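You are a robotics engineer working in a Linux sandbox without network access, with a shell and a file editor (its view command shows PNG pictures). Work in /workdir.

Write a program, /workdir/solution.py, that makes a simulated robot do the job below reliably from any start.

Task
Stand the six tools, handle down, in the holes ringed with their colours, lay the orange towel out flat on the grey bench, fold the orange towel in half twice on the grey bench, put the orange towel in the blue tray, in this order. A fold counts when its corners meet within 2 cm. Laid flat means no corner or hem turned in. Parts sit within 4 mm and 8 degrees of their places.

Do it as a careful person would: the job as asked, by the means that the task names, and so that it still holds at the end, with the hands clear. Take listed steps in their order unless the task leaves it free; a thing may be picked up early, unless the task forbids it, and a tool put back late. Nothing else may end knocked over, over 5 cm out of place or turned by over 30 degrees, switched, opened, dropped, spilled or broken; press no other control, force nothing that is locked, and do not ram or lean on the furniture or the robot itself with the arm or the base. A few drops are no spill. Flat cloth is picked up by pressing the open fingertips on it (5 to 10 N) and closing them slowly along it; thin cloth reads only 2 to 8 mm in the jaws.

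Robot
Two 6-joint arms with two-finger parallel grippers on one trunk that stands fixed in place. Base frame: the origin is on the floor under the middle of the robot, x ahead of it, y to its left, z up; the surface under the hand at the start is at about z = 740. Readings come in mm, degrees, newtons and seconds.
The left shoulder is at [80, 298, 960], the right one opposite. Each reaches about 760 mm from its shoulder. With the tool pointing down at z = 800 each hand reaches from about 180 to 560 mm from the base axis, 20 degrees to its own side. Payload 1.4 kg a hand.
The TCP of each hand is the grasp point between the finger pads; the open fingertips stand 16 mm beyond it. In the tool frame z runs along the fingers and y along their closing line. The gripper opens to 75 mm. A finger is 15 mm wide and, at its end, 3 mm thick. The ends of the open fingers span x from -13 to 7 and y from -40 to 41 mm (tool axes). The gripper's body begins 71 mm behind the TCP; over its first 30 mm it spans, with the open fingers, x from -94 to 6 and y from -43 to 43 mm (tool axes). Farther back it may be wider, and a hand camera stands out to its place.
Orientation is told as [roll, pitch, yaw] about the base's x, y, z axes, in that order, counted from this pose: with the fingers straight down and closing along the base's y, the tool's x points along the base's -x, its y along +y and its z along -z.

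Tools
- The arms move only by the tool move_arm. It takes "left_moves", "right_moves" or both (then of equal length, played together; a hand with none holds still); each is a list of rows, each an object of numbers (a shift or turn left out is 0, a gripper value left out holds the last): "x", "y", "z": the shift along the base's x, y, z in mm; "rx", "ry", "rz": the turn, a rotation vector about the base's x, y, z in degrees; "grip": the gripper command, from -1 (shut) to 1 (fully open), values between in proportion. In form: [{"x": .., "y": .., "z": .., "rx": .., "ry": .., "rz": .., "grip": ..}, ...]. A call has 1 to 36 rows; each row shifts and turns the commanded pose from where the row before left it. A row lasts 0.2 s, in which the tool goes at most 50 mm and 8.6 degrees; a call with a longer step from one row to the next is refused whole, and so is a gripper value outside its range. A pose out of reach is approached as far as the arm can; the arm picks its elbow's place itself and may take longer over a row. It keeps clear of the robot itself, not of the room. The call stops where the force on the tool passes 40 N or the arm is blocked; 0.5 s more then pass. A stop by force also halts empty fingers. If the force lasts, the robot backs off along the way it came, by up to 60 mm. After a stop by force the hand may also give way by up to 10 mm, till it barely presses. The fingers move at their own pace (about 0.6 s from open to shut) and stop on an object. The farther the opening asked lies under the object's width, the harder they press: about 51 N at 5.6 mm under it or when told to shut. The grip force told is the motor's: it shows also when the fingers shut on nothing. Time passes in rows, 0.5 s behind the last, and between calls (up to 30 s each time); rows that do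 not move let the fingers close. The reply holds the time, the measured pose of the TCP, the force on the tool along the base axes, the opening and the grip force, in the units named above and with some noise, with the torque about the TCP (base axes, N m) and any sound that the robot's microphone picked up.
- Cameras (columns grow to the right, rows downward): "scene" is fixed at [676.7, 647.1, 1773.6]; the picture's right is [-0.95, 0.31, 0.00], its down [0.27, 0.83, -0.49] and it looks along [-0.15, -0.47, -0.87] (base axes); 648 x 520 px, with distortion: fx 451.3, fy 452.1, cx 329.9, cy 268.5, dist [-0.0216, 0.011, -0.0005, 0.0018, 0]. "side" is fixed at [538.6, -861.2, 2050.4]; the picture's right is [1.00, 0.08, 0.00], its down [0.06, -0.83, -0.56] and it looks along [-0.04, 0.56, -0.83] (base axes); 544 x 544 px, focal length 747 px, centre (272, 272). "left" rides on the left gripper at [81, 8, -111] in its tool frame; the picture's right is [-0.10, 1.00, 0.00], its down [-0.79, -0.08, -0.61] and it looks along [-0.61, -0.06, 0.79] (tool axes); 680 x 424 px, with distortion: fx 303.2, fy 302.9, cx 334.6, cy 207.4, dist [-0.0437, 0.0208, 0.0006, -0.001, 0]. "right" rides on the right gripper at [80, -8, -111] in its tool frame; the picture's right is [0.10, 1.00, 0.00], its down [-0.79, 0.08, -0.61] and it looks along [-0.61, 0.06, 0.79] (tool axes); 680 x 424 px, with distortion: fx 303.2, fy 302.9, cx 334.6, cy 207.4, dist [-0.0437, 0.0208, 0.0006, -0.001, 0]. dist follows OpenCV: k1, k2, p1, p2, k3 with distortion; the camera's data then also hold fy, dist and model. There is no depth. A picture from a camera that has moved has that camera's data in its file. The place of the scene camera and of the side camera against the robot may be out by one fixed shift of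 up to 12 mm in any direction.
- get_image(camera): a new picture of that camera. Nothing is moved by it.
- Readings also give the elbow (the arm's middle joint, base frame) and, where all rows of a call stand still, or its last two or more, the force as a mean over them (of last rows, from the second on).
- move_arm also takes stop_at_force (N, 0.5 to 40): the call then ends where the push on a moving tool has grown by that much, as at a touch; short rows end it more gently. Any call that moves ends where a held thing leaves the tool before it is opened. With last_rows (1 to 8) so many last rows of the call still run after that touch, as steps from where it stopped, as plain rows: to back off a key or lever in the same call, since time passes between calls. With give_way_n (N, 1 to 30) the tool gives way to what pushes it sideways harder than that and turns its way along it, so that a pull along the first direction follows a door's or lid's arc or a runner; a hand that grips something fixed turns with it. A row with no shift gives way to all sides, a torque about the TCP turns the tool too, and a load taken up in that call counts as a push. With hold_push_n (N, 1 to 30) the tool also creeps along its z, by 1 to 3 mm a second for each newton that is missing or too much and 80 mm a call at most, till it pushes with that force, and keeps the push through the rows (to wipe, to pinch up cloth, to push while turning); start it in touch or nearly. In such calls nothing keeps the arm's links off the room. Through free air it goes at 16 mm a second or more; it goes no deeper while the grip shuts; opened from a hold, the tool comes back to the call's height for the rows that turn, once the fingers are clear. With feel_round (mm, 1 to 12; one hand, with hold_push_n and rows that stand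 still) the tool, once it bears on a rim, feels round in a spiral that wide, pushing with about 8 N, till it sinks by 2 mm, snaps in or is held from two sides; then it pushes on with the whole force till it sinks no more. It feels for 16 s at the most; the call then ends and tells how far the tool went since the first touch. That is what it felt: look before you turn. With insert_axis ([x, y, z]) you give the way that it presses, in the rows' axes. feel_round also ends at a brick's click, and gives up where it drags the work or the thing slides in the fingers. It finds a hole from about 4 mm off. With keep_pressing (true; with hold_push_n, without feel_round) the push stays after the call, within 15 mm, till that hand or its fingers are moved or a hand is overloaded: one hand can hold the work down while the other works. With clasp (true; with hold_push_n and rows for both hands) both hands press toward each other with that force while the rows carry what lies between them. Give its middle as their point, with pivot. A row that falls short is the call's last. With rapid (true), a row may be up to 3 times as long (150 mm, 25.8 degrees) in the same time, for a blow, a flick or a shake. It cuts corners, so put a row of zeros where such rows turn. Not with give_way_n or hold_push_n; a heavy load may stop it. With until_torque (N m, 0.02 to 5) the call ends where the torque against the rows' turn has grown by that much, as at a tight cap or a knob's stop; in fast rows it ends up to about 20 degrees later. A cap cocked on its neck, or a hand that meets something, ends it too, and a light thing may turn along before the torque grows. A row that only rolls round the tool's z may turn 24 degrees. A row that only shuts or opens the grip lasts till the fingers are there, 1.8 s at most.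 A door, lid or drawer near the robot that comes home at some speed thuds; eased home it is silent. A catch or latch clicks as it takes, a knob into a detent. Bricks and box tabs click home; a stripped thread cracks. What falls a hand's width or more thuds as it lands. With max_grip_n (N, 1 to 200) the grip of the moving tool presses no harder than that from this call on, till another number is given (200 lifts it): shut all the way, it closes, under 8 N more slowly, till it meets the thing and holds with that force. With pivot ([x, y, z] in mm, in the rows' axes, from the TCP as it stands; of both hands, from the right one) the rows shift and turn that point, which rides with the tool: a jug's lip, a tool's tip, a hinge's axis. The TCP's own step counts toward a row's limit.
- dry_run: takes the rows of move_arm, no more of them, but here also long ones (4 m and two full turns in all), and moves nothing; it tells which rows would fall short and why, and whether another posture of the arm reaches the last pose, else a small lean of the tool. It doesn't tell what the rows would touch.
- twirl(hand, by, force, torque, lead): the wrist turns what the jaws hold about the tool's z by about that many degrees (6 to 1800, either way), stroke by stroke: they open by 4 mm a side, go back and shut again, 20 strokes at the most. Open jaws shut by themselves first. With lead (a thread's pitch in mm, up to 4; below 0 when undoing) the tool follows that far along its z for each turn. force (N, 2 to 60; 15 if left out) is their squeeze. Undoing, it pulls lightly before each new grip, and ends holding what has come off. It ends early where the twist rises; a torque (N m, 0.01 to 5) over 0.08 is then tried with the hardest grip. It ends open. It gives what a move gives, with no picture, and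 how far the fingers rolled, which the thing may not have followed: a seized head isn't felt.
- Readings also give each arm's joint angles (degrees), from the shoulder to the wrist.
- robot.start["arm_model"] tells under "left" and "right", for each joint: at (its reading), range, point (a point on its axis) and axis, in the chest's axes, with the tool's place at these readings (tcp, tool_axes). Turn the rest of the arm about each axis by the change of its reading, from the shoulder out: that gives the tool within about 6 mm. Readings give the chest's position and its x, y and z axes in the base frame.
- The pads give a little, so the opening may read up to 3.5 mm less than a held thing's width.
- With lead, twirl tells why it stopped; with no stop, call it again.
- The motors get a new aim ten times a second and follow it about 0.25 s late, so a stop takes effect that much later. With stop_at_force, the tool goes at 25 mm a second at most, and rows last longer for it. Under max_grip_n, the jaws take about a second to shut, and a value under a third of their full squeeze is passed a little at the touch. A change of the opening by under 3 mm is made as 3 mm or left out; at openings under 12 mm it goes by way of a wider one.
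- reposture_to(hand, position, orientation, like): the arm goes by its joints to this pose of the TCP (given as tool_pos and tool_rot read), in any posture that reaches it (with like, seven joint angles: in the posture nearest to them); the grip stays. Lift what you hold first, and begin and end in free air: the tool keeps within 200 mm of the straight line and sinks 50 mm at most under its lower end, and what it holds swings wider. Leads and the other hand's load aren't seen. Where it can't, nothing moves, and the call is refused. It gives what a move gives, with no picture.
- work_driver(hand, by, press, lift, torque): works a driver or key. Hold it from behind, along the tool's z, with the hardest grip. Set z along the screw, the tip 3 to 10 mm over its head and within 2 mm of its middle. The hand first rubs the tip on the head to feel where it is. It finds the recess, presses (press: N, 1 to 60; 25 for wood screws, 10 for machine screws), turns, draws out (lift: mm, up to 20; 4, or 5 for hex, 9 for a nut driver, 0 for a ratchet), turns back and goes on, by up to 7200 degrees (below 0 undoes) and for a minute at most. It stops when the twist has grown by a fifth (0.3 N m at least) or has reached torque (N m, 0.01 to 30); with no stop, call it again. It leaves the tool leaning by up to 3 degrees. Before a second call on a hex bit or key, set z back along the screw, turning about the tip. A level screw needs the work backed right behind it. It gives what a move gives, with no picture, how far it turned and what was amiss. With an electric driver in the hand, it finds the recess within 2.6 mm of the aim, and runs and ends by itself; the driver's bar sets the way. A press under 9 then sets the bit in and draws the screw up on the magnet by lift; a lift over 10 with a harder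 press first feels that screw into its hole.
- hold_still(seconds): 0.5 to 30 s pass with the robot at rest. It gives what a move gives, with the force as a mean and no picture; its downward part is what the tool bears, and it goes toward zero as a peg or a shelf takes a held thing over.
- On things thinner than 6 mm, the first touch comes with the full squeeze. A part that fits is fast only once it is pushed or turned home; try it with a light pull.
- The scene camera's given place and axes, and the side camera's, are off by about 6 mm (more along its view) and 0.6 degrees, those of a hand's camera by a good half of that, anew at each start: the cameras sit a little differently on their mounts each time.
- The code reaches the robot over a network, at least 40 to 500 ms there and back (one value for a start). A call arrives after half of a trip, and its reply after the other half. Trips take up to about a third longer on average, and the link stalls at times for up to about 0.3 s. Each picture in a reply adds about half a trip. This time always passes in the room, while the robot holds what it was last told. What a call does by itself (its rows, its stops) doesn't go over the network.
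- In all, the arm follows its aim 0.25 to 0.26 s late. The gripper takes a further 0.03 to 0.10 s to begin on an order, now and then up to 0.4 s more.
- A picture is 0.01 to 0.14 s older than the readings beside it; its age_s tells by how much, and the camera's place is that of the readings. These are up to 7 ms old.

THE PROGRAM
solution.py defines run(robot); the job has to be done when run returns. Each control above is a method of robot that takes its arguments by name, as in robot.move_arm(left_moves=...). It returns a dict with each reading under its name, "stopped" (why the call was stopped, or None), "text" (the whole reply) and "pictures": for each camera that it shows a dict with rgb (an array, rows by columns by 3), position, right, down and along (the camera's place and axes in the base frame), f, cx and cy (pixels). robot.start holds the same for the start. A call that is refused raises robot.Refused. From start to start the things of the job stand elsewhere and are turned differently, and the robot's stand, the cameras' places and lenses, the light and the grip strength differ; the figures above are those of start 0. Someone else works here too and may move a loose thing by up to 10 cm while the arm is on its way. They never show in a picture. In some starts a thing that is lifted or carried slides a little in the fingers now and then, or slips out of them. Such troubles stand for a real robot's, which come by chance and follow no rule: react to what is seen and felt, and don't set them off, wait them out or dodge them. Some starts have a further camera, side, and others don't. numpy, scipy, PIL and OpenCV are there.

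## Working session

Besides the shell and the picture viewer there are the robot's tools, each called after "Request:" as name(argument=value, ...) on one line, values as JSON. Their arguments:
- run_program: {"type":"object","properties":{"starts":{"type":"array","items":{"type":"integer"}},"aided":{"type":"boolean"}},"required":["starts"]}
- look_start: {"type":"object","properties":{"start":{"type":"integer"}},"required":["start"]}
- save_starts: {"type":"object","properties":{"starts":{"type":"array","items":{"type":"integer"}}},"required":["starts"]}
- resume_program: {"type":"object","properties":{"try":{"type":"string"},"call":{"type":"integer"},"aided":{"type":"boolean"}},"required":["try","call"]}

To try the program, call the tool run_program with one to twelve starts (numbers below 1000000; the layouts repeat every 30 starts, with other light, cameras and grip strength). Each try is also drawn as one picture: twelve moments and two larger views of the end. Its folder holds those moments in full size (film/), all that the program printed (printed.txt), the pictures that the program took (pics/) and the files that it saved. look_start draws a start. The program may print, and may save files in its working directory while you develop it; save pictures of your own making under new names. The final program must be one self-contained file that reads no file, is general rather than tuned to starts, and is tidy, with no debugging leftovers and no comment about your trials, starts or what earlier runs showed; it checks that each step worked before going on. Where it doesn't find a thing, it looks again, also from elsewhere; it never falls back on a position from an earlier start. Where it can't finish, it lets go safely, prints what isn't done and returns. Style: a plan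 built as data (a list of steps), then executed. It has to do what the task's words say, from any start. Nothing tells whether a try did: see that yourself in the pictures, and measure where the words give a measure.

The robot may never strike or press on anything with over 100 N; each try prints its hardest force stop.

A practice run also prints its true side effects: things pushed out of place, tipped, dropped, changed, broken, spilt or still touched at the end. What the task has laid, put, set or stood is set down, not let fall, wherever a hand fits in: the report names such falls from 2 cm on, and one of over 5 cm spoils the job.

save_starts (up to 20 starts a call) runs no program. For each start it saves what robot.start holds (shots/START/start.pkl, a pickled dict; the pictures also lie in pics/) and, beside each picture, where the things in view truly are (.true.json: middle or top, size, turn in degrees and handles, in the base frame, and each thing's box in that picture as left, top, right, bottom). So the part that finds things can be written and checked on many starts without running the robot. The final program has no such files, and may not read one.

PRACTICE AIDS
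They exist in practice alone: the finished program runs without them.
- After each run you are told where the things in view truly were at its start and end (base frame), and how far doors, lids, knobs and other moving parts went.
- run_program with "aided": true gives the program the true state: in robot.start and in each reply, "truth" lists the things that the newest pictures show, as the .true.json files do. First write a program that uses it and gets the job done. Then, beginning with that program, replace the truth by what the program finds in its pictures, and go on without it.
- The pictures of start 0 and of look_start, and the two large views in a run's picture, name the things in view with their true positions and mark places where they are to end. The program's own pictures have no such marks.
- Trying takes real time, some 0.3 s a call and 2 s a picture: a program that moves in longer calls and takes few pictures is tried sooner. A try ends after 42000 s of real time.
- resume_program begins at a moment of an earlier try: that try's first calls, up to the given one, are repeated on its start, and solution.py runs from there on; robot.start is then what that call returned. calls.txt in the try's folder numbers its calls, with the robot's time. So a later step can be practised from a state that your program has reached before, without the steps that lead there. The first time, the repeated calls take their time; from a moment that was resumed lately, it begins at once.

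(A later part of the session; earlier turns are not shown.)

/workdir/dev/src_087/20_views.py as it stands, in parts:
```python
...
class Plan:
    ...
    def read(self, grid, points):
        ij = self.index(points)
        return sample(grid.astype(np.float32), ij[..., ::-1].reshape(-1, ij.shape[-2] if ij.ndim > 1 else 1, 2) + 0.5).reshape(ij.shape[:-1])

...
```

```bash
cd /workdir; cat > dev/x5.py <<'EOF'
import sys,glob,re,ast,numpy as np
np.set_printoptions(precision=0,suppress=True,linewidth=200)
def st(l): return np.array(ast.literal_eval(l.split('| ')[-1].strip()))
rows=[]
for f in sorted(glob.glob('runs/%s_start*/log.txt'%sys.argv[1])):
    cur=None
    for l in open(f):
        w=l.split()
        if 'RELAY' in l:
            sh=[np.array(x.split(),float) for x in re.findall(r'\[([-\d. ]+)\]',l.split('|')[0])]
            cur=dict(s=f.split('start')[1][:3],t=float(w[0]),layers=int(w[3]),hands=int(w[4]),kind=w[5],rel=w[6],sh=sh,S0=st(l),n=0); rows.append(cur)
        elif cur and 'PEELED' in l: cur['n']+=1
        elif cur and 'RPINCH' in l: cur['S1']=st(l); cur['w']=l.split('|')[0].split()[-1]; cur['seen']=np.array(re.findall(r'\[([-\d. ]+)\]',l.split('|')[0])[-2].split(),float)
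        elif cur and 'RDOWN' in l: cur['S2']=st(l)
        elif cur and 'RDONE' in l: cur['S3']=st(l); cur['dt']=float(w[0])-cur['t']
        elif cur and 'PEER' in l and 'S3' in cur and 'm' not in cur: cur['m']=float(w[7])
def gap(S): return max(np.linalg.norm(a[:2]-b[:2]) for a in S for b in S)
if __name__=='__main__':
  for r in sorted(rows,key=lambda r:(r['layers'],r['hands'],r['kind'],r['rel'])):
    if 'S3' not in r: print(r['s'],r['layers'],r['kind'],'FAILED',r['n'],r.get('w')); continue
    S0,S3=r['S0'],r['S3']
    if r['layers']==2:
        B0,B3=(S0[3]-S0[2]),(S3[3]-S3[2]);A0,A3=(S0[1]-S0[0]),(S3[1]-S3[0])
        print(r['s'],2,r['hands'],'%-4s %-4s'%(r['kind'],r['rel']),'n',r['n'],r['w'],'dt %2d'%r['dt'],'B',B0,'sh',r['sh'][-1],'->',B3,'err',(B3-B0)[:2]-r['sh'][-1],'base',(S3-S0)[2,:2],'| A',A0,'->',A3,'err',(A3-A0)[:2]-(r['sh'][0] if r['hands']==2 else 0))
    else:
        f=lambda S:' '.join('%3d,%3d'%tuple((S[k]-S[0])[:2]) for k in (1,3,2))+' z%2d'%(S[2,2]-740)
        print(r['s'],4,'%-4s %-4s'%(r['kind'],r['rel']),'n',r['n'],r['w'],'dt %2d'%r['dt'],'d %2d'%r['sh'][0][0],'A2,B2,B1:',f(S0),' -> ',f(S3),'base',(S3-S0)[0,:2],'gap %2d -> %2d'%(gap(S0),gap(S3)),'m',r.get('m'))
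EOF
python3 dev/x5.py 088
```

```text
277 2 1 low  iron n 1 2.3 dt 28 B [ 9. 27.  2.] sh [ -9. -19.] -> [-8. 14.  6.] err [-8.  6.] base [2. 3.] | A [-8. 12.  2.] -> [-5. 11.  1.] err [ 3. -1.]
278 2 1 low  iron n 1 3.6 dt 27 B [1. 8. 6.] sh [-1.  2.] -> [ 0. 10.  6.] err [0. 0.] base [-2.  1.] | A [1. 5. 6.] -> [1. 5. 6.] err [0. 0.]
278 2 1 low  iron n 1 4.1 dt 25 B [ 0. 10.  6.] sh [-0.  9.] -> [-3. 12.  6.] err [-2. -7.] base [1. 0.] | A [1. 5. 6.] -> [1. 5. 6.] err [0. 0.]
281 2 1 low  iron n 1 3.1 dt 30 B [-6. 18. 18.] sh [7. 1.] -> [-3. 20. 21.] err [-4.  1.] base [-1.  0.] | A [-18.   8.  10.] -> [-18.   8.  10.] err [0. 0.]
270 2 1 low  up   n 1 4.1 dt 27 B [ 4. 17.  3.] sh [-4. -9.] -> [2. 7. 5.] err [ 2. -1.] base [ 0. -1.] | A [1. 2. 5.] -> [2. 2. 5.] err [1. 0.]
272 2 1 low  up   n 1 4.8 dt 30 B [-5. 15.  4.] sh [7. 4.] -> [ 9. 14. -1.] err [ 7. -5.] base [ 0. -2.] | A [4. 3. 4.] -> [4. 3. 5.] err [0. 0.]
283 2 1 low  up   n 1 3.7 dt 31 B [-17.  69.   5.] sh [ 17. -59.] -> [-3. 36.  5.] err [-3. 26.] base [ 19. -41.] | A [ 0. 10.  7.] -> [0. 8. 9.] err [ 0. -2.]
270 2 1 skim iron n 2 4.6 dt 38 B [2. 7. 5.] sh [-3.  7.] -> [ 1. 17.  6.] err [2. 3.] base [ 6. -8.] | A [2. 2. 5.] -> [2. 3. 5.] err [0. 1.]
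272 2 1 skim iron n 2 3.5 dt 37 B [12. 18.  3.] sh [-11.  -8.] -> [-5. 15.  4.] err [-6.  5.] base [0. 2.] | A [4. 3. 4.] -> [4. 3. 4.] err [0. 0.]
276 2 1 skim iron n 1 3.8 dt 24 B [-2. 15.  6.] sh [2. 4.] -> [ 9. 19.  1.] err [9. 0.] base [ 6. -7.] | A [0. 5. 5.] -> [0. 4. 5.] err [ 0. -1.]
281 2 1 skim iron n 1 2.7 dt 30 B [ 2. 22. 12.] sh [ -1. -12.] -> [-6. 18. 18.] err [-7.  8.] base [1. 2.] | A [-18.   8.  10.] -> [-18.   8.  10.] err [0. 0.]
281 2 1 skim iron n 1 3.5 dt 28 B [-3. 20. 21.] sh [  4. -12.] -> [-7. 13. 19.] err [-8.  5.] base [ 1. -1.] | A [-18.   8.  10.] -> [-18.   7.  10.] err [ 0. -1.]
283 2 1 skim iron n 1 4.2 dt 29 B [19.  7.  0.] sh [-19.   1.] -> [20.  3.  3.] err [20. -5.] base [-14.  -1.] | A [ 0.  4. 10.] -> [ 0.  4. 10.] err [0. 0.]
270 2 1 skim up   n 1 3.2 dt 28 B [-5. 11.  6.] sh [4. 8.] -> [ 4. 17.  3.] err [ 5. -2.] base [-1.  3.] | A [1. 2. 5.] -> [1. 2. 5.] err [0. 0.]
271 2 1 skim up   n 1 4.3 dt 26 B [ 0. 12.  6.] sh [ 0. -4.] -> [-2. 13.  6.] err [-2.  5.] base [ 1. -1.] | A [-7.  9.  2.] -> [-6.  9.  1.] err [1. 0.]
272 2 1 skim up   n 1 4.5 dt 22 B [ 0. 10.  5.] sh [1. 4.] -> [ 5. 10.  3.] err [ 4. -4.] base [2. 0.] | A [-1.  4.  5.] -> [-1.  4.  5.] err [0. 0.]
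273 2 1 skim up   n 1 4.6 dt 31 B [-1. 10.  5.] sh [1. 9.] -> [ 8. 17.  0.] err [ 8. -2.] base [-1.  1.] | A [2. 1. 5.] -> [2. 1. 5.] err [0. 0.]
273 2 1 skim up   n 1 4.6 dt 25 B [4. 8. 5.] sh [-4.  6.] -> [-7. 11.  6.] err [-7. -3.] base [1. 1.] | A [8. 1. 4.] -> [8. 1. 4.] err [0. 0.]
276 2 1 skim up   n 1 3.5 dt 27 B [ 9. 19.  1.] sh [ -9. -11.] -> [ 0. 11.  6.] err [-0.  3.] base [0. 0.] | A [0. 4. 5.] -> [0. 4. 5.] err [0. 0.]
277 2 1 skim up   n 1 3.9 dt 32 B [ 3. 14.  5.] sh [-3. -4.] -> [ 3. 11.  6.] err [3. 1.] base [-2.  1.] | A [0. 2. 5.] -> [0. 2. 5.] err [0. 0.]
282 2 1 skim up   n 1 2.9 dt 27 B [-6. 11.  6.] sh [6. 8.] -> [ 1. 16.  6.] err [ 2. -3.] base [-1.  1.] | A [3. 1. 8.] -> [3. 1. 8.] err [0. 0.]
283 2 1 skim up   n 1 4.4 dt 29 B [-3. 36.  5.] sh [  3. -17.] -> [19.  7.  0.] err [ 19. -12.] base [ 10. -19.] | A [0. 8. 9.] -> [ 0.  4. 10.] err [ 0. -4.]
278 2 2 low  iron n 1 3.7 dt 35 B [-3. 12.  6.] sh [ 3. -4.] -> [-2. 12.  6.] err [-2.  4.] base [-1.  3.] | A [1. 5. 6.] -> [-1.  4.  5.] err [-1.  1.]
279 2 low FAILED 1 1.4
281 2 2 low  iron n 1 3.9 dt 40 B [-7. 13. 19.] sh [8. 1.] -> [11. 10. 18.] err [10. -4.] base [5. 7.] | A [-18.   7.  10.] -> [-1.  7.  8.] err [-2. -2.]
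282 2 2 low  iron n 1 3.1 dt 39 B [ 1. 16.  6.] sh [-1. -8.] -> [-11.   8.   6.] err [-11.   0.] base [ 9. 13.] | A [3. 1. 8.] -> [-5.  0.  7.] err [-5. -3.]
283 2 2 low  iron n 1 3.1 dt 46 B [20.  3.  3.] sh [-20.  11.] -> [18. 13.  4.] err [18. -1.] base [32. -6.] | A [ 0.  4. 10.] -> [-2.  3. 10.] err [-2. -6.]
271 2 2 low  up   n 1 3.5 dt 34 B [-4.  9.  5.] sh [ 4. 10.] -> [ 0. 12.  6.] err [-0. -7.] base [ 8. 15.] | A [ 2. -3.  6.] -> [-7.  9.  2.] err [-7. -5.]
273 2 2 low  up   n 3 4.2 dt 59 B [ 8. 17.  0.] sh [-8. -9.] -> [4. 8. 5.] err [4. 0.] base [ 3. 15.] | A [2. 1. 5.] -> [8. 1. 4.] err [ 8. -2.]
270 2 2 mid  iron n 2 4.1 dt 47 B [ 8. 18.  3.] sh [-8. -8.] -> [-5. 11.  6.] err [-4.  1.] base [3. 6.] | A [0. 8. 7.] -> [1. 2. 5.] err [ 1. -3.]
271 2 2 mid  iron n 1 3.9 dt 38 B [-3. 15.  5.] sh [ 3. -5.] -> [-4.  9.  5.] err [-4. -1.] base [10. 18.] | A [-1.  8.  5.] -> [ 2. -3.  6.] err [ 2. -8.]
272 2 2 mid  iron n 1 3.0 dt 41 B [ 9. 14. -1.] sh [-8. -6.] -> [ 0. 10.  5.] err [-1.  2.] base [3. 7.] | A [4. 3. 5.] -> [-1.  4.  5.] err [-1.  1.]
273 2 2 mid  iron n 3 3.4 dt 62 B [13. 20.  0.] sh [-13. -10.] -> [-1. 10.  5.] err [-1.  0.] base [8. 6.] | A [ 0. 10.  5.] -> [2. 1. 5.] err [ 2. -4.]
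278 2 2 mid  iron n 1 3.9 dt 38 B [-2. 12.  6.] sh [2. 2.] -> [-2. 15.  6.] err [-2.  1.] base [1. 5.] | A [-1.  4.  5.] -> [2. 4. 5.] err [ 2. -5.]
282 2 2 mid  iron n 1 3.4 dt 31 B [ 3. 14.  6.] sh [-3. -4.] -> [-6. 11.  6.] err [-6.  1.] base [ 6. 12.] | A [-1.  6. 13.] -> [3. 1. 8.] err [ 3. -4.]
271 2 2 mid  up   n 2 4.6 dt 48 B [-2. 13.  6.] sh [2. 1.] -> [-4.  9.  5.] err [-4. -5.] base [11. 10.] | A [-6.  9.  1.] -> [-10.   6.   1.] err [-10.  -3.]
275 2 2 mid  up   n 1 2.6 dt 33 B [ 7. 18. 13.] sh [-7. -8.] -> [ 7. 14. 13.] err [7. 4.] base [-2.  6.] | A [-4. 13. 10.] -> [ 0.  1. 11.] err [-0. -4.]
276 2 2 mid  up   n 1 4.0 dt 34 B [ 8. 15.  5.] sh [-8. -5.] -> [-2. 15.  6.] err [-2.  5.] base [6. 7.] | A [-1.  6. 10.] -> [0. 5. 5.] err [-0.  0.]
276 2 2 mid  up   n 2 4.0 dt 43 B [ 0. 11.  6.] sh [0. 3.] -> [11. 15. -3.] err [11.  1.] base [ 7. -7.] | A [0. 4. 5.] -> [-1.  7.  4.] err [-1. -2.]
277 2 2 mid  up   n 1 3.5 dt 41 B [ 3. 11.  6.] sh [-3.  8.] -> [ 9. 27.  2.] err [9. 8.] base [4. 8.] | A [0. 2. 5.] -> [-8. 12.  2.] err [-8. -2.]
277 2 2 mid  up   n 1 3.5 dt 39 B [-8. 14.  6.] sh [ 8. -0.] -> [ 7. 18.  3.] err [7. 4.] base [ 3. 11.] | A [-5. 11.  1.] -> [4. 1. 4.] err [ 4. -8.]
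282 2 2 mid  up   n 1 4.1 dt 37 B [-11.   8.   6.] sh [11.  6.] -> [ 8. 20.  0.] err [8. 6.] base [ 5. 10.] | A [-5.  0.  7.] -> [-4.  7.  2.] err [-4. -2.]
272 4 low  iron n 1 3.5 dt 30 d 15 A2,B2,B1:   3,  2  17,  6   1, 15 z40  ->    3,  2  17,  5   9, 18 z32 base [0. 0.] gap 18 -> 20 m 18.66
277 4 low  iron n 1 3.5 dt 28 d 15 A2,B2,B1:   6, -4   4, -2   1,  3 z24  ->    5, -5   3, -4  -4, -2 z24 base [ 2. -1.] gap  8 ->  9 m 10.43
279 4 low  iron n 1 4.2 dt 28 d 15 A2,B2,B1:   7,  0  10,  9   6,  4 z25  ->    7, -1  10,  9  10,  6 z22 base [ 2. -1.] gap 13 -> 13 m 15.14
281 4 low  iron n 1 2.3 dt 29 d 28 A2,B2,B1:   7, -3  12, -4  -7,  5 z34  ->    7, -3  12, -4  -6,  3 z34 base [0. 0.] gap 21 -> 19 m 17.07
282 4 low  iron n 1 3.1 dt 26 d 15 A2,B2,B1:   7,  4   8,  2 -13,  9 z32  ->    7,  4   8,  2  -7,  9 z34 base [0. 0.] gap 22 -> 16 m 16.39
282 4 low  iron n 1 2.3 dt 28 d  6 A2,B2,B1:   7,  3   8,  3  -6,  3 z30  ->    7,  3   8,  2  -5,  4 z34 base [0. 0.] gap 14 -> 13 m 14.92
271 4 low  up   n 1 2.5 dt 26 d 16 A2,B2,B1:   5,  6  10,  5 -16, -8 z31  ->    6,  6  10,  5 -10, -3 z29 base [-2. -1.] gap 29 -> 21 m 24.32
281 4 low  up   n 1 3.1 dt 28 d 16 A2,B2,B1:   7, -2  12, -4 -10,  4 z32  ->    7, -2  12, -4  -8,  5 z33 base [-1.  0.] gap 23 -> 21 m 16.97
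281 4 low  up   n 1 2.7 dt 27 d 16 A2,B2,B1:   7, -2  12, -4  -8,  5 z33  ->    7, -3  12, -4  -7,  5 z34 base [-1.  1.] gap 21 -> 21 m 18.72
282 4 low  up   n 1 3.4 dt 23 d  6 A2,B2,B1:   7,  4   8,  2  -7,  9 z34  ->    7,  3   8,  3  -6,  3 z30 base [3. 0.] gap 16 -> 14 m 15.01
283 4 low  up   n 2 4.0 dt 41 d 27 A2,B2,B1:   4,  2  14, -8  18,  9 z23  ->    4,  2  14, -9  36,  9 z10 base [0. 0.] gap 20 -> 37 m 41.01
283 4 low FAILED 3 0.0
270 4 mid  iron n 1 3.6 dt 29 d  6 A2,B2,B1:   4, -1  12,  0   0,  2 z23  ->    4, -1  10,  5  -3,  7 z22 base [0. 0.] gap 12 -> 13 m 17.85
271 4 mid  iron n 1 2.2 dt 27 d 28 A2,B2,B1:   6,  6  10,  5  -1,  1 z27  ->    5,  6  10,  5 -16, -8 z31 base [1. 0.] gap 11 -> 29 m 28.51
272 4 mid  iron n 1 2.5 dt 27 d  5 A2,B2,B1:   3,  2  23,  7   4, 18 z31  ->    3,  2  21,  6  -5,  2 z42 base [0. 0.] gap 24 -> 26 m 24.13
273 4 mid  iron n 1 4.2 dt 26 d  5 A2,B2,B1:   1, -8   6,-14  -9, -9 z25  ->    1, -7   6,-13 -16,-10 z20 base [ 1. -1.] gap 15 -> 22 m 24.87
275 4 mid  iron n 1 2.6 dt 23 d  6 A2,B2,B1:   4,  1  -1, -3 -21, -3 z36  ->    4,  0  -1, -3 -42,-19 z27 base [-1.  0.] gap 25 -> 49 m 49.95
276 4 mid  iron n 1 2.2 dt 26 d 16 A2,B2,B1:   7,  0   6,  9   2, 14 z28  ->    7,  0   6, 12  -9,  1 z28 base [0. 0.] gap 14 -> 18 m 23.31
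276 4 mid  iron n 1 4.0 dt 28 d  6 A2,B2,B1:   7,  0   6, 12  -9,  1 z28  ->    8,  1   1,  4 -14, -5 z31 base [6. 3.] gap 18 -> 22 m 22.41
277 4 mid  iron n 1 3.9 dt 32 d 27 A2,B2,B1:   5, -4   3, -2 -12,  7 z25  ->    6, -4   4, -2   1,  3 z24 base [-1. -2.] gap 20 ->  8 m 9.42
277 4 mid  iron n 1 3.5 dt 34 d  5 A2,B2,B1:   5, -5   3, -4  -4, -2 z24  ->    6, -4   4, -3 -13, -1 z22 base [-1. -2.] gap  9 -> 19 m 19.58
278 4 mid  iron n 1 3.9 dt 26 d  6 A2,B2,B1:   4, -2  14, -5  -2, -9 z26  ->    4, -2  14, -6  -2,  0 z23 base [-1. -2.] gap 16 -> 17 m 16.59
278 4 mid  iron n 1 3.6 dt 27 d 16 A2,B2,B1:   4, -1  14, -5  -4,  1 z22  ->    5, -1  15, -5  -2, -2 z22 base [0. 0.] gap 18 -> 17 m 17.39
281 4 mid  iron n 1 2.7 dt 33 d 28 A2,B2,B1:   8,  0  13, -1 -15,  9 z33  ->    7, -2  12, -4 -10,  4 z32 base [-28. -37.] gap 29 -> 23 m 19.43
283 4 mid  iron n 1 3.3 dt 32 d 15 A2,B2,B1:   4,  2  14, -8  22, 11 z26  ->    4,  2  14, -8  18,  9 z23 base [ 0. -1.] gap 24 -> 20 m 20.1
270 4 mid  up   n 1 3.2 dt 28 d 27 A2,B2,B1:   4, -1  12,  2  -2,  3 z24  ->    4, -1  12,  0   0,  2 z23 base [1. 0.] gap 14 -> 12 m 18.24
271 4 mid  up   n 1 3.4 dt 26 d 28 A2,B2,B1:   6,  6  10,  5  -7,  4 z32  ->    6,  6  10,  5  -1,  1 z27 base [0. 0.] gap 17 -> 11 m 16.72
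272 4 mid  up   n 1 3.0 dt 24 d 15 A2,B2,B1:   3,  2  21,  6  -5,  2 z42  ->    3,  2  19,  6  -1,  7 z40 base [ 3. -2.] gap 26 -> 20 m 20.36
275 4 mid  up   n 1 3.1 dt 25 d 27 A2,B2,B1:   3,  0  -2, -3 -14, 11 z35  ->    4,  1  -1, -3 -21, -3 z36 base [7. 1.] gap 20 -> 25 m 25.76
276 4 mid  up   n 1 4.0 dt 28 d 28 A2,B2,B1:   9,  1  -3,  2 -14, -8 z33  ->    9,  2   2, -2 -13,-12 z31 base [24.  2.] gap 24 -> 26 m 27.33
278 4 mid  up   n 2 3.6 dt 33 d  6 A2,B2,B1:   4, -1  14, -5  -2, -2 z23  ->    4, -1  14, -5  -4,  1 z22 base [ 1. -2.] gap 16 -> 18 m 18.55
279 4 mid  up   n 1 3.0 dt 26 d  6 A2,B2,B1:   7, -1  10,  9  10,  6 z22  ->    7, -1  10,  9   5,  3 z21 base [0. 0.] gap 13 -> 13 m 10.6
270 4 skim iron n 1 2.6 dt 26 d  6 A2,B2,B1:   4, -1  10,  5  -3,  7 z22  ->    4, -1  10,  5  -1,  6 z23 base [0. 0.] gap 13 -> 11 m 19.52
271 4 skim iron n 1 2.9 dt 25 d 28 A2,B2,B1:   6,  6  10,  5 -10, -3 z29  ->    6,  5  10,  5 -11, -9 z28 base [-1.  0.] gap 21 -> 25 m 28.88
273 4 skim iron n 1 4.2 dt 26 d  5 A2,B2,B1:   1, -8   6,-14  -8, -4 z28  ->    1, -8   6,-14  -9, -9 z25 base [ 0. -1.] gap 17 -> 15 m 20.36
273 4 skim iron n 1 2.7 dt 28 d 15 A2,B2,B1:   1, -7   6,-13 -16,-10 z20  ->    1, -7   6,-13 -10,-10 z20 base [0. 0.] gap 22 -> 16 m 23.84
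273 4 skim iron n 1 2.7 dt 28 d  5 A2,B2,B1:   1, -7   6,-13 -10,-10 z20  ->    2, -7   7,-13 -13,-11 z20 base [0. 1.] gap 16 -> 20 m 26.19
275 4 skim iron n 2 3.1 dt 31 d 15 A2,B2,B1:   4,  0  -1, -3 -42,-19 z27  ->    4,  0  -4, -4 -37, -7 z38 base [-3.  0.] gap 49 -> 41 m 38.31
278 4 skim iron n 2 3.6 dt 34 d  6 A2,B2,B1:   4, -2  14, -6  -2,  0 z23  ->    4, -1  14, -5  -2, -2 z23 base [ 1. -2.] gap 17 -> 16 m 16.32
279 4 skim iron n 1 2.9 dt 26 d  6 A2,B2,B1:   7,  0   8,  8   7,  0 z33  ->    7,  0  10,  9   6,  4 z25 base [ 4. -3.] gap 11 -> 13 m 9.31
279 4 skim iron n 1 2.6 dt 23 d  6 A2,B2,B1:   7, -1  10,  9   5,  3 z21  ->    7, -1  10,  9   4,  5 z20 base [0. 0.] gap 13 -> 13 m 9.96
282 4 skim iron n 1 2.5 dt 23 d 15 A2,B2,B1:   7,  3   8,  2  -5,  4 z34  ->    7,  4   7,  3  -7,  1 z30 base [13.  1.] gap 13 -> 14 m 16.16
270 4 skim up   n 1 3.7 dt 23 d  6 A2,B2,B1:   4, -1  12,  1  -1,  3 z28  ->    4, -1  12,  2  -2,  3 z24 base [ 1. -2.] gap 13 -> 14 m 17.62
272 4 skim up   n 1 3.2 dt 27 d 15 A2,B2,B1:   3,  2  19,  6  -1,  7 z40  ->    3,  2  17,  6   1, 15 z40 base [0. 0.] gap 20 -> 18 m 24.25
275 4 skim up   n 1 3.1 dt 20 d  6 A2,B2,B1:   3,  0  -1, -3 -14,  5 z31  ->    3,  0  -2, -3 -14, 11 z35 base [-1. -1.] gap 17 -> 20 m 18.78
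276 4 skim up   n 1 3.0 dt 26 d  6 A2,B2,B1:   8,  1   1,  4 -14, -5 z31  ->    9,  1  -3,  2 -14, -8 z33 base [6. 0.] gap 22 -> 24 m 28.63
277 4 skim up   n 1 3.5 dt 24 d  5 A2,B2,B1:   6, -4   4, -3 -13, -1 z22  ->    5, -4   3, -3 -14, -3 z23 base [1. 0.] gap 19 -> 19 m 20.14
283 4 skim up   n 1 2.4 dt 27 d 27 A2,B2,B1:   4,  3  15, -7   0, 16 z31  ->    4,  2  14, -8  22, 11 z26 base [0. 1.] gap 27 -> 24 m 26.42
```

```bash
cd /workdir; python3 - <<'EOF'
import glob,os,re,time
for run in ('086','087','088'):
  print(run)
  for d in sorted(glob.glob('runs/%s_start*'%run))[:12]:
    L=[(float(t),int(n)) for t,n in re.findall(r'([\d.]+) #(\d+) checkpoint',open(d+'/log.txt').read())]
    P=[(t,os.path.getmtime(d+'/cp_%d.pkl'%n)) for t,n in L if os.path.exists(d+'/cp_%d.pkl'%n)]
    print(d[-3:],' '.join('%d@%s'%(t,time.strftime('%H:%M',time.gmtime(m))) for t,m in P[::max(1,len(P)//7)]+P[-1:]))
EOF
uptime; df -h /workdir | tail -1; free -g
```

```text
086
210 47@02:28 195@02:32 315@02:35 768@02:57 1716@03:50 2035@04:06 2740@04:47 2874@04:54 2880@04:54
212 46@02:28 138@02:30 462@02:39 553@02:41 946@03:00 1023@03:03 1086@03:07 1091@03:07
213 59@02:28 253@02:33 406@02:37 984@03:04 1301@03:21 1665@03:39 2257@04:13 2754@04:43 2915@04:50 3075@04:54
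215 57@02:28 168@02:31 274@02:33 377@02:36 1459@03:34 1849@03:57 1938@04:01 2034@04:05 2179@04:08
216 46@02:27 190@02:31 331@02:35 1246@03:25 1651@03:51 2222@04:27 2359@04:35 2370@04:35
217 46@02:28 125@02:30 255@02:33 336@02:36 633@02:48 712@02:52 799@02:56 804@02:56
218 46@02:27 217@02:32 738@02:55 1162@03:17 1403@03:30 1590@03:41 1778@03:52 1964@04:03 1964@04:03
220 50@02:28 158@02:30 259@02:33 357@02:36 763@02:55 1332@03:28 1717@03:50 2587@04:41 2668@04:45 2753@04:49 2759@04:49
223 50@02:28 210@02:32 368@02:36 1054@03:12 1370@03:28 2341@04:27 2480@04:34 2573@04:38 2573@04:38
226 49@02:28 180@02:31 309@02:35 2176@04:27 2325@04:36 2474@04:44 2623@04:52 2723@04:57
227 45@02:27 106@02:29 145@02:30 191@02:31 242@02:33 298@02:34 674@02:42 674@02:42
228 51@02:28 239@02:33 386@02:37 910@03:01 1803@03:52 2305@04:20 2457@04:27 2553@04:33 2553@04:33
087
240 56@05:20 435@05:42 595@05:50 659@05:54 909@06:08 1327@06:39 1427@06:44 1494@06:48 1552@06:52
241 60@05:20 365@05:39 436@05:43 471@05:45 520@05:48 520@05:48 1061@06:32 1130@06:37 1169@06:40 1223@06:45 1223@06:45 1708@07:51 1708@07:51
242 50@05:20 317@05:35 395@05:40 452@05:44 1072@06:36 1227@06:44 1311@06:48 1416@06:54 1416@06:54
243 49@05:20 324@05:36 476@05:44 564@05:50 669@05:57 902@06:16 960@06:19 1143@06:28 1300@06:40 1370@06:43 1428@06:46
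245 50@05:20 436@05:41 573@05:47 637@05:52 857@06:04 1386@06:45 1487@06:50 1546@06:54
246 54@05:20 445@05:44 507@05:47 507@05:47 657@05:56 718@06:00 752@06:02 809@06:07 809@06:07 1131@06:31 1191@06:35 1191@06:35 1555@07:11 1555@07:11
247 48@05:20 360@05:37 549@05:47 602@05:51 808@06:05 892@06:12 1091@06:27 1174@06:33 1280@06:41 1504@07:01 1504@07:01
248 52@05:20 375@05:38 661@05:57 721@06:00 957@06:18 1046@06:22 1340@06:41 1400@06:45
249 51@05:20 398@05:39 487@05:44 548@05:47 1026@06:25 1208@06:38 1318@06:43 1435@06:50 1435@06:50
251 53@05:20 315@05:34 376@05:37 376@05:37 565@05:46 623@05:49 623@05:49 1259@06:41 1321@06:45 1321@06:45 1498@06:53 1559@06:56 1559@06:56
254 51@05:20 302@05:34 357@05:37 391@05:39 442@05:42 442@05:42 855@06:13 913@06:17 913@06:17 1124@06:27 1181@06:30 1181@06:30 1520@06:53 1520@06:53
255 48@05:20 403@05:42 487@05:47 546@05:52 1042@06:30 1257@06:43 1311@06:46 1574@07:09
088
270 51@08:09 317@08:56 374@09:05 537@09:23 572@09:28 624@09:35 780@09:49 842@09:58 842@09:58
271 49@08:10 277@08:51 287@08:51 341@09:00 508@09:19 538@09:23 586@09:31 738@09:44 799@09:52 799@09:52
272 52@08:09 303@08:50 364@09:00 518@09:16 549@09:20 606@09:28 762@09:43 826@09:52 826@09:52
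273 53@08:10 288@08:54 350@09:04 551@09:30 582@09:34 637@09:43 796@09:55 862@10:04 862@10:04
275 46@08:09 777@10:33 830@10:41 883@10:47 912@10:50 962@10:52 1108@10:57 1154@11:01 1154@11:01
276 51@08:10 267@08:46 324@08:55 474@09:14 505@09:19 557@09:26 714@09:39 776@09:48 776@09:48
277 58@08:10 380@09:04 448@09:12 613@09:27 648@09:31 709@09:38 880@09:52 949@10:01 949@10:01
278 50@08:09 291@08:49 300@08:50 358@08:59 504@09:14 537@09:19 589@09:26 757@09:41 818@09:50 818@09:50
279 52@08:09 870@10:50 931@10:53 985@10:54 1019@10:57 1073@11:01 1073@11:01
281 52@08:10 575@09:33 637@09:39 786@09:52 818@09:57 874@10:05 1041@10:21 1106@10:30 1106@10:30
282 48@08:09 291@08:50 346@08:59 500@09:18 533@09:22 585@09:30 732@09:42 785@09:50 785@09:50
283 54@08:10 328@08:52 389@09:02 547@09:18 583@09:22 638@09:30 832@09:46 898@09:54 898@09:54
 11:08:04 up 1 day, 11:44,  0 users,  load average: 0.56, 0.29, 0.14
/dev/vda        252G   43G   39G  52% /
               total        used        free      shared  buff/cache   available
Mem:               3           0           2           0           1           3
Swap:              0           0           0
```

```bash
cd /workdir; ls runs/088_start270 | grep -v '^d[0-9]\|^cp_' ; ls runs/088_start270/pics | head -8; ls runs/088_start270/pics | wc -l; head -c 1200 runs/088_start270/calls.txt; cat runs/088_start270/pics/005*.json | head -c 900; du -sh runs/088_start270
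```

```text
calls.txt
film
film.png
log.txt
pics
printed.txt
solution.py
000_left.json
000_left.png
000_right.json
000_right.png
000_scene.json
000_scene.png
000_side.json
000_side.png
268
1 3.7 s move_arm
2 3.9 s get_image
3 4.3 s get_image
4 4.6 s get_image
5 10.5 s move_arm
6 10.7 s get_image
7 13.7 s move_arm
8 13.9 s get_image
9 18.1 s move_arm
10 18.3 s get_image
11 21.1 s move_arm
12 21.3 s get_image
13 25.0 s move_arm
14 25.1 s get_image
15 28.2 s move_arm
16 28.4 s get_image
17 33.2 s move_arm
18 36.3 s move_arm
19 36.5 s get_image
20 39.9 s move_arm
21 40.1 s get_image
22 44.4 s move_arm
23 44.6 s get_image
24 48.4 s move_arm
25 48.6 s get_image
26 51.6 s move_arm
27 51.8 s get_image
28 64.1 s move_arm
29 64.3 s get_image
30 64.6 s get_image
31 65.0 s get_image
32 65.4 s get_image
33 70.4 s move_arm
34 70.6 s get_image
35 72.6 s move_arm
36 73.9 s move_arm
37 75.8 s move_arm
38 77.8 s move_arm
39 81.1 s move_arm
40 82.6 s move_arm
41 84.1 s move_arm
42 89.2 s move_arm
43 89.4 s get_image
44 89.8 s get_image
45 90.1 s get_image
46 90.5 s get_image
47 100.1 s move_arm
48 100.3 s get_image
49 102.5 s move_arm
50 103.8 s move_arm
51 105.3 s move_arm
52 108.8 s move_arm
53 110.2 s move_arm
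54 114.5 s move_arm
55 122.7 s move_arm
56 123.6 s move_arm
57 127.0 s move_arm
58 129.8 s move_arm
59 133.6 s move_arm
60 139.2 s move_arm
61 139.4 s get_image
62 139.8 s get223M	runs/088_start270cat: 'runs/088_start270/pics/005*.json': No such file or directory
```

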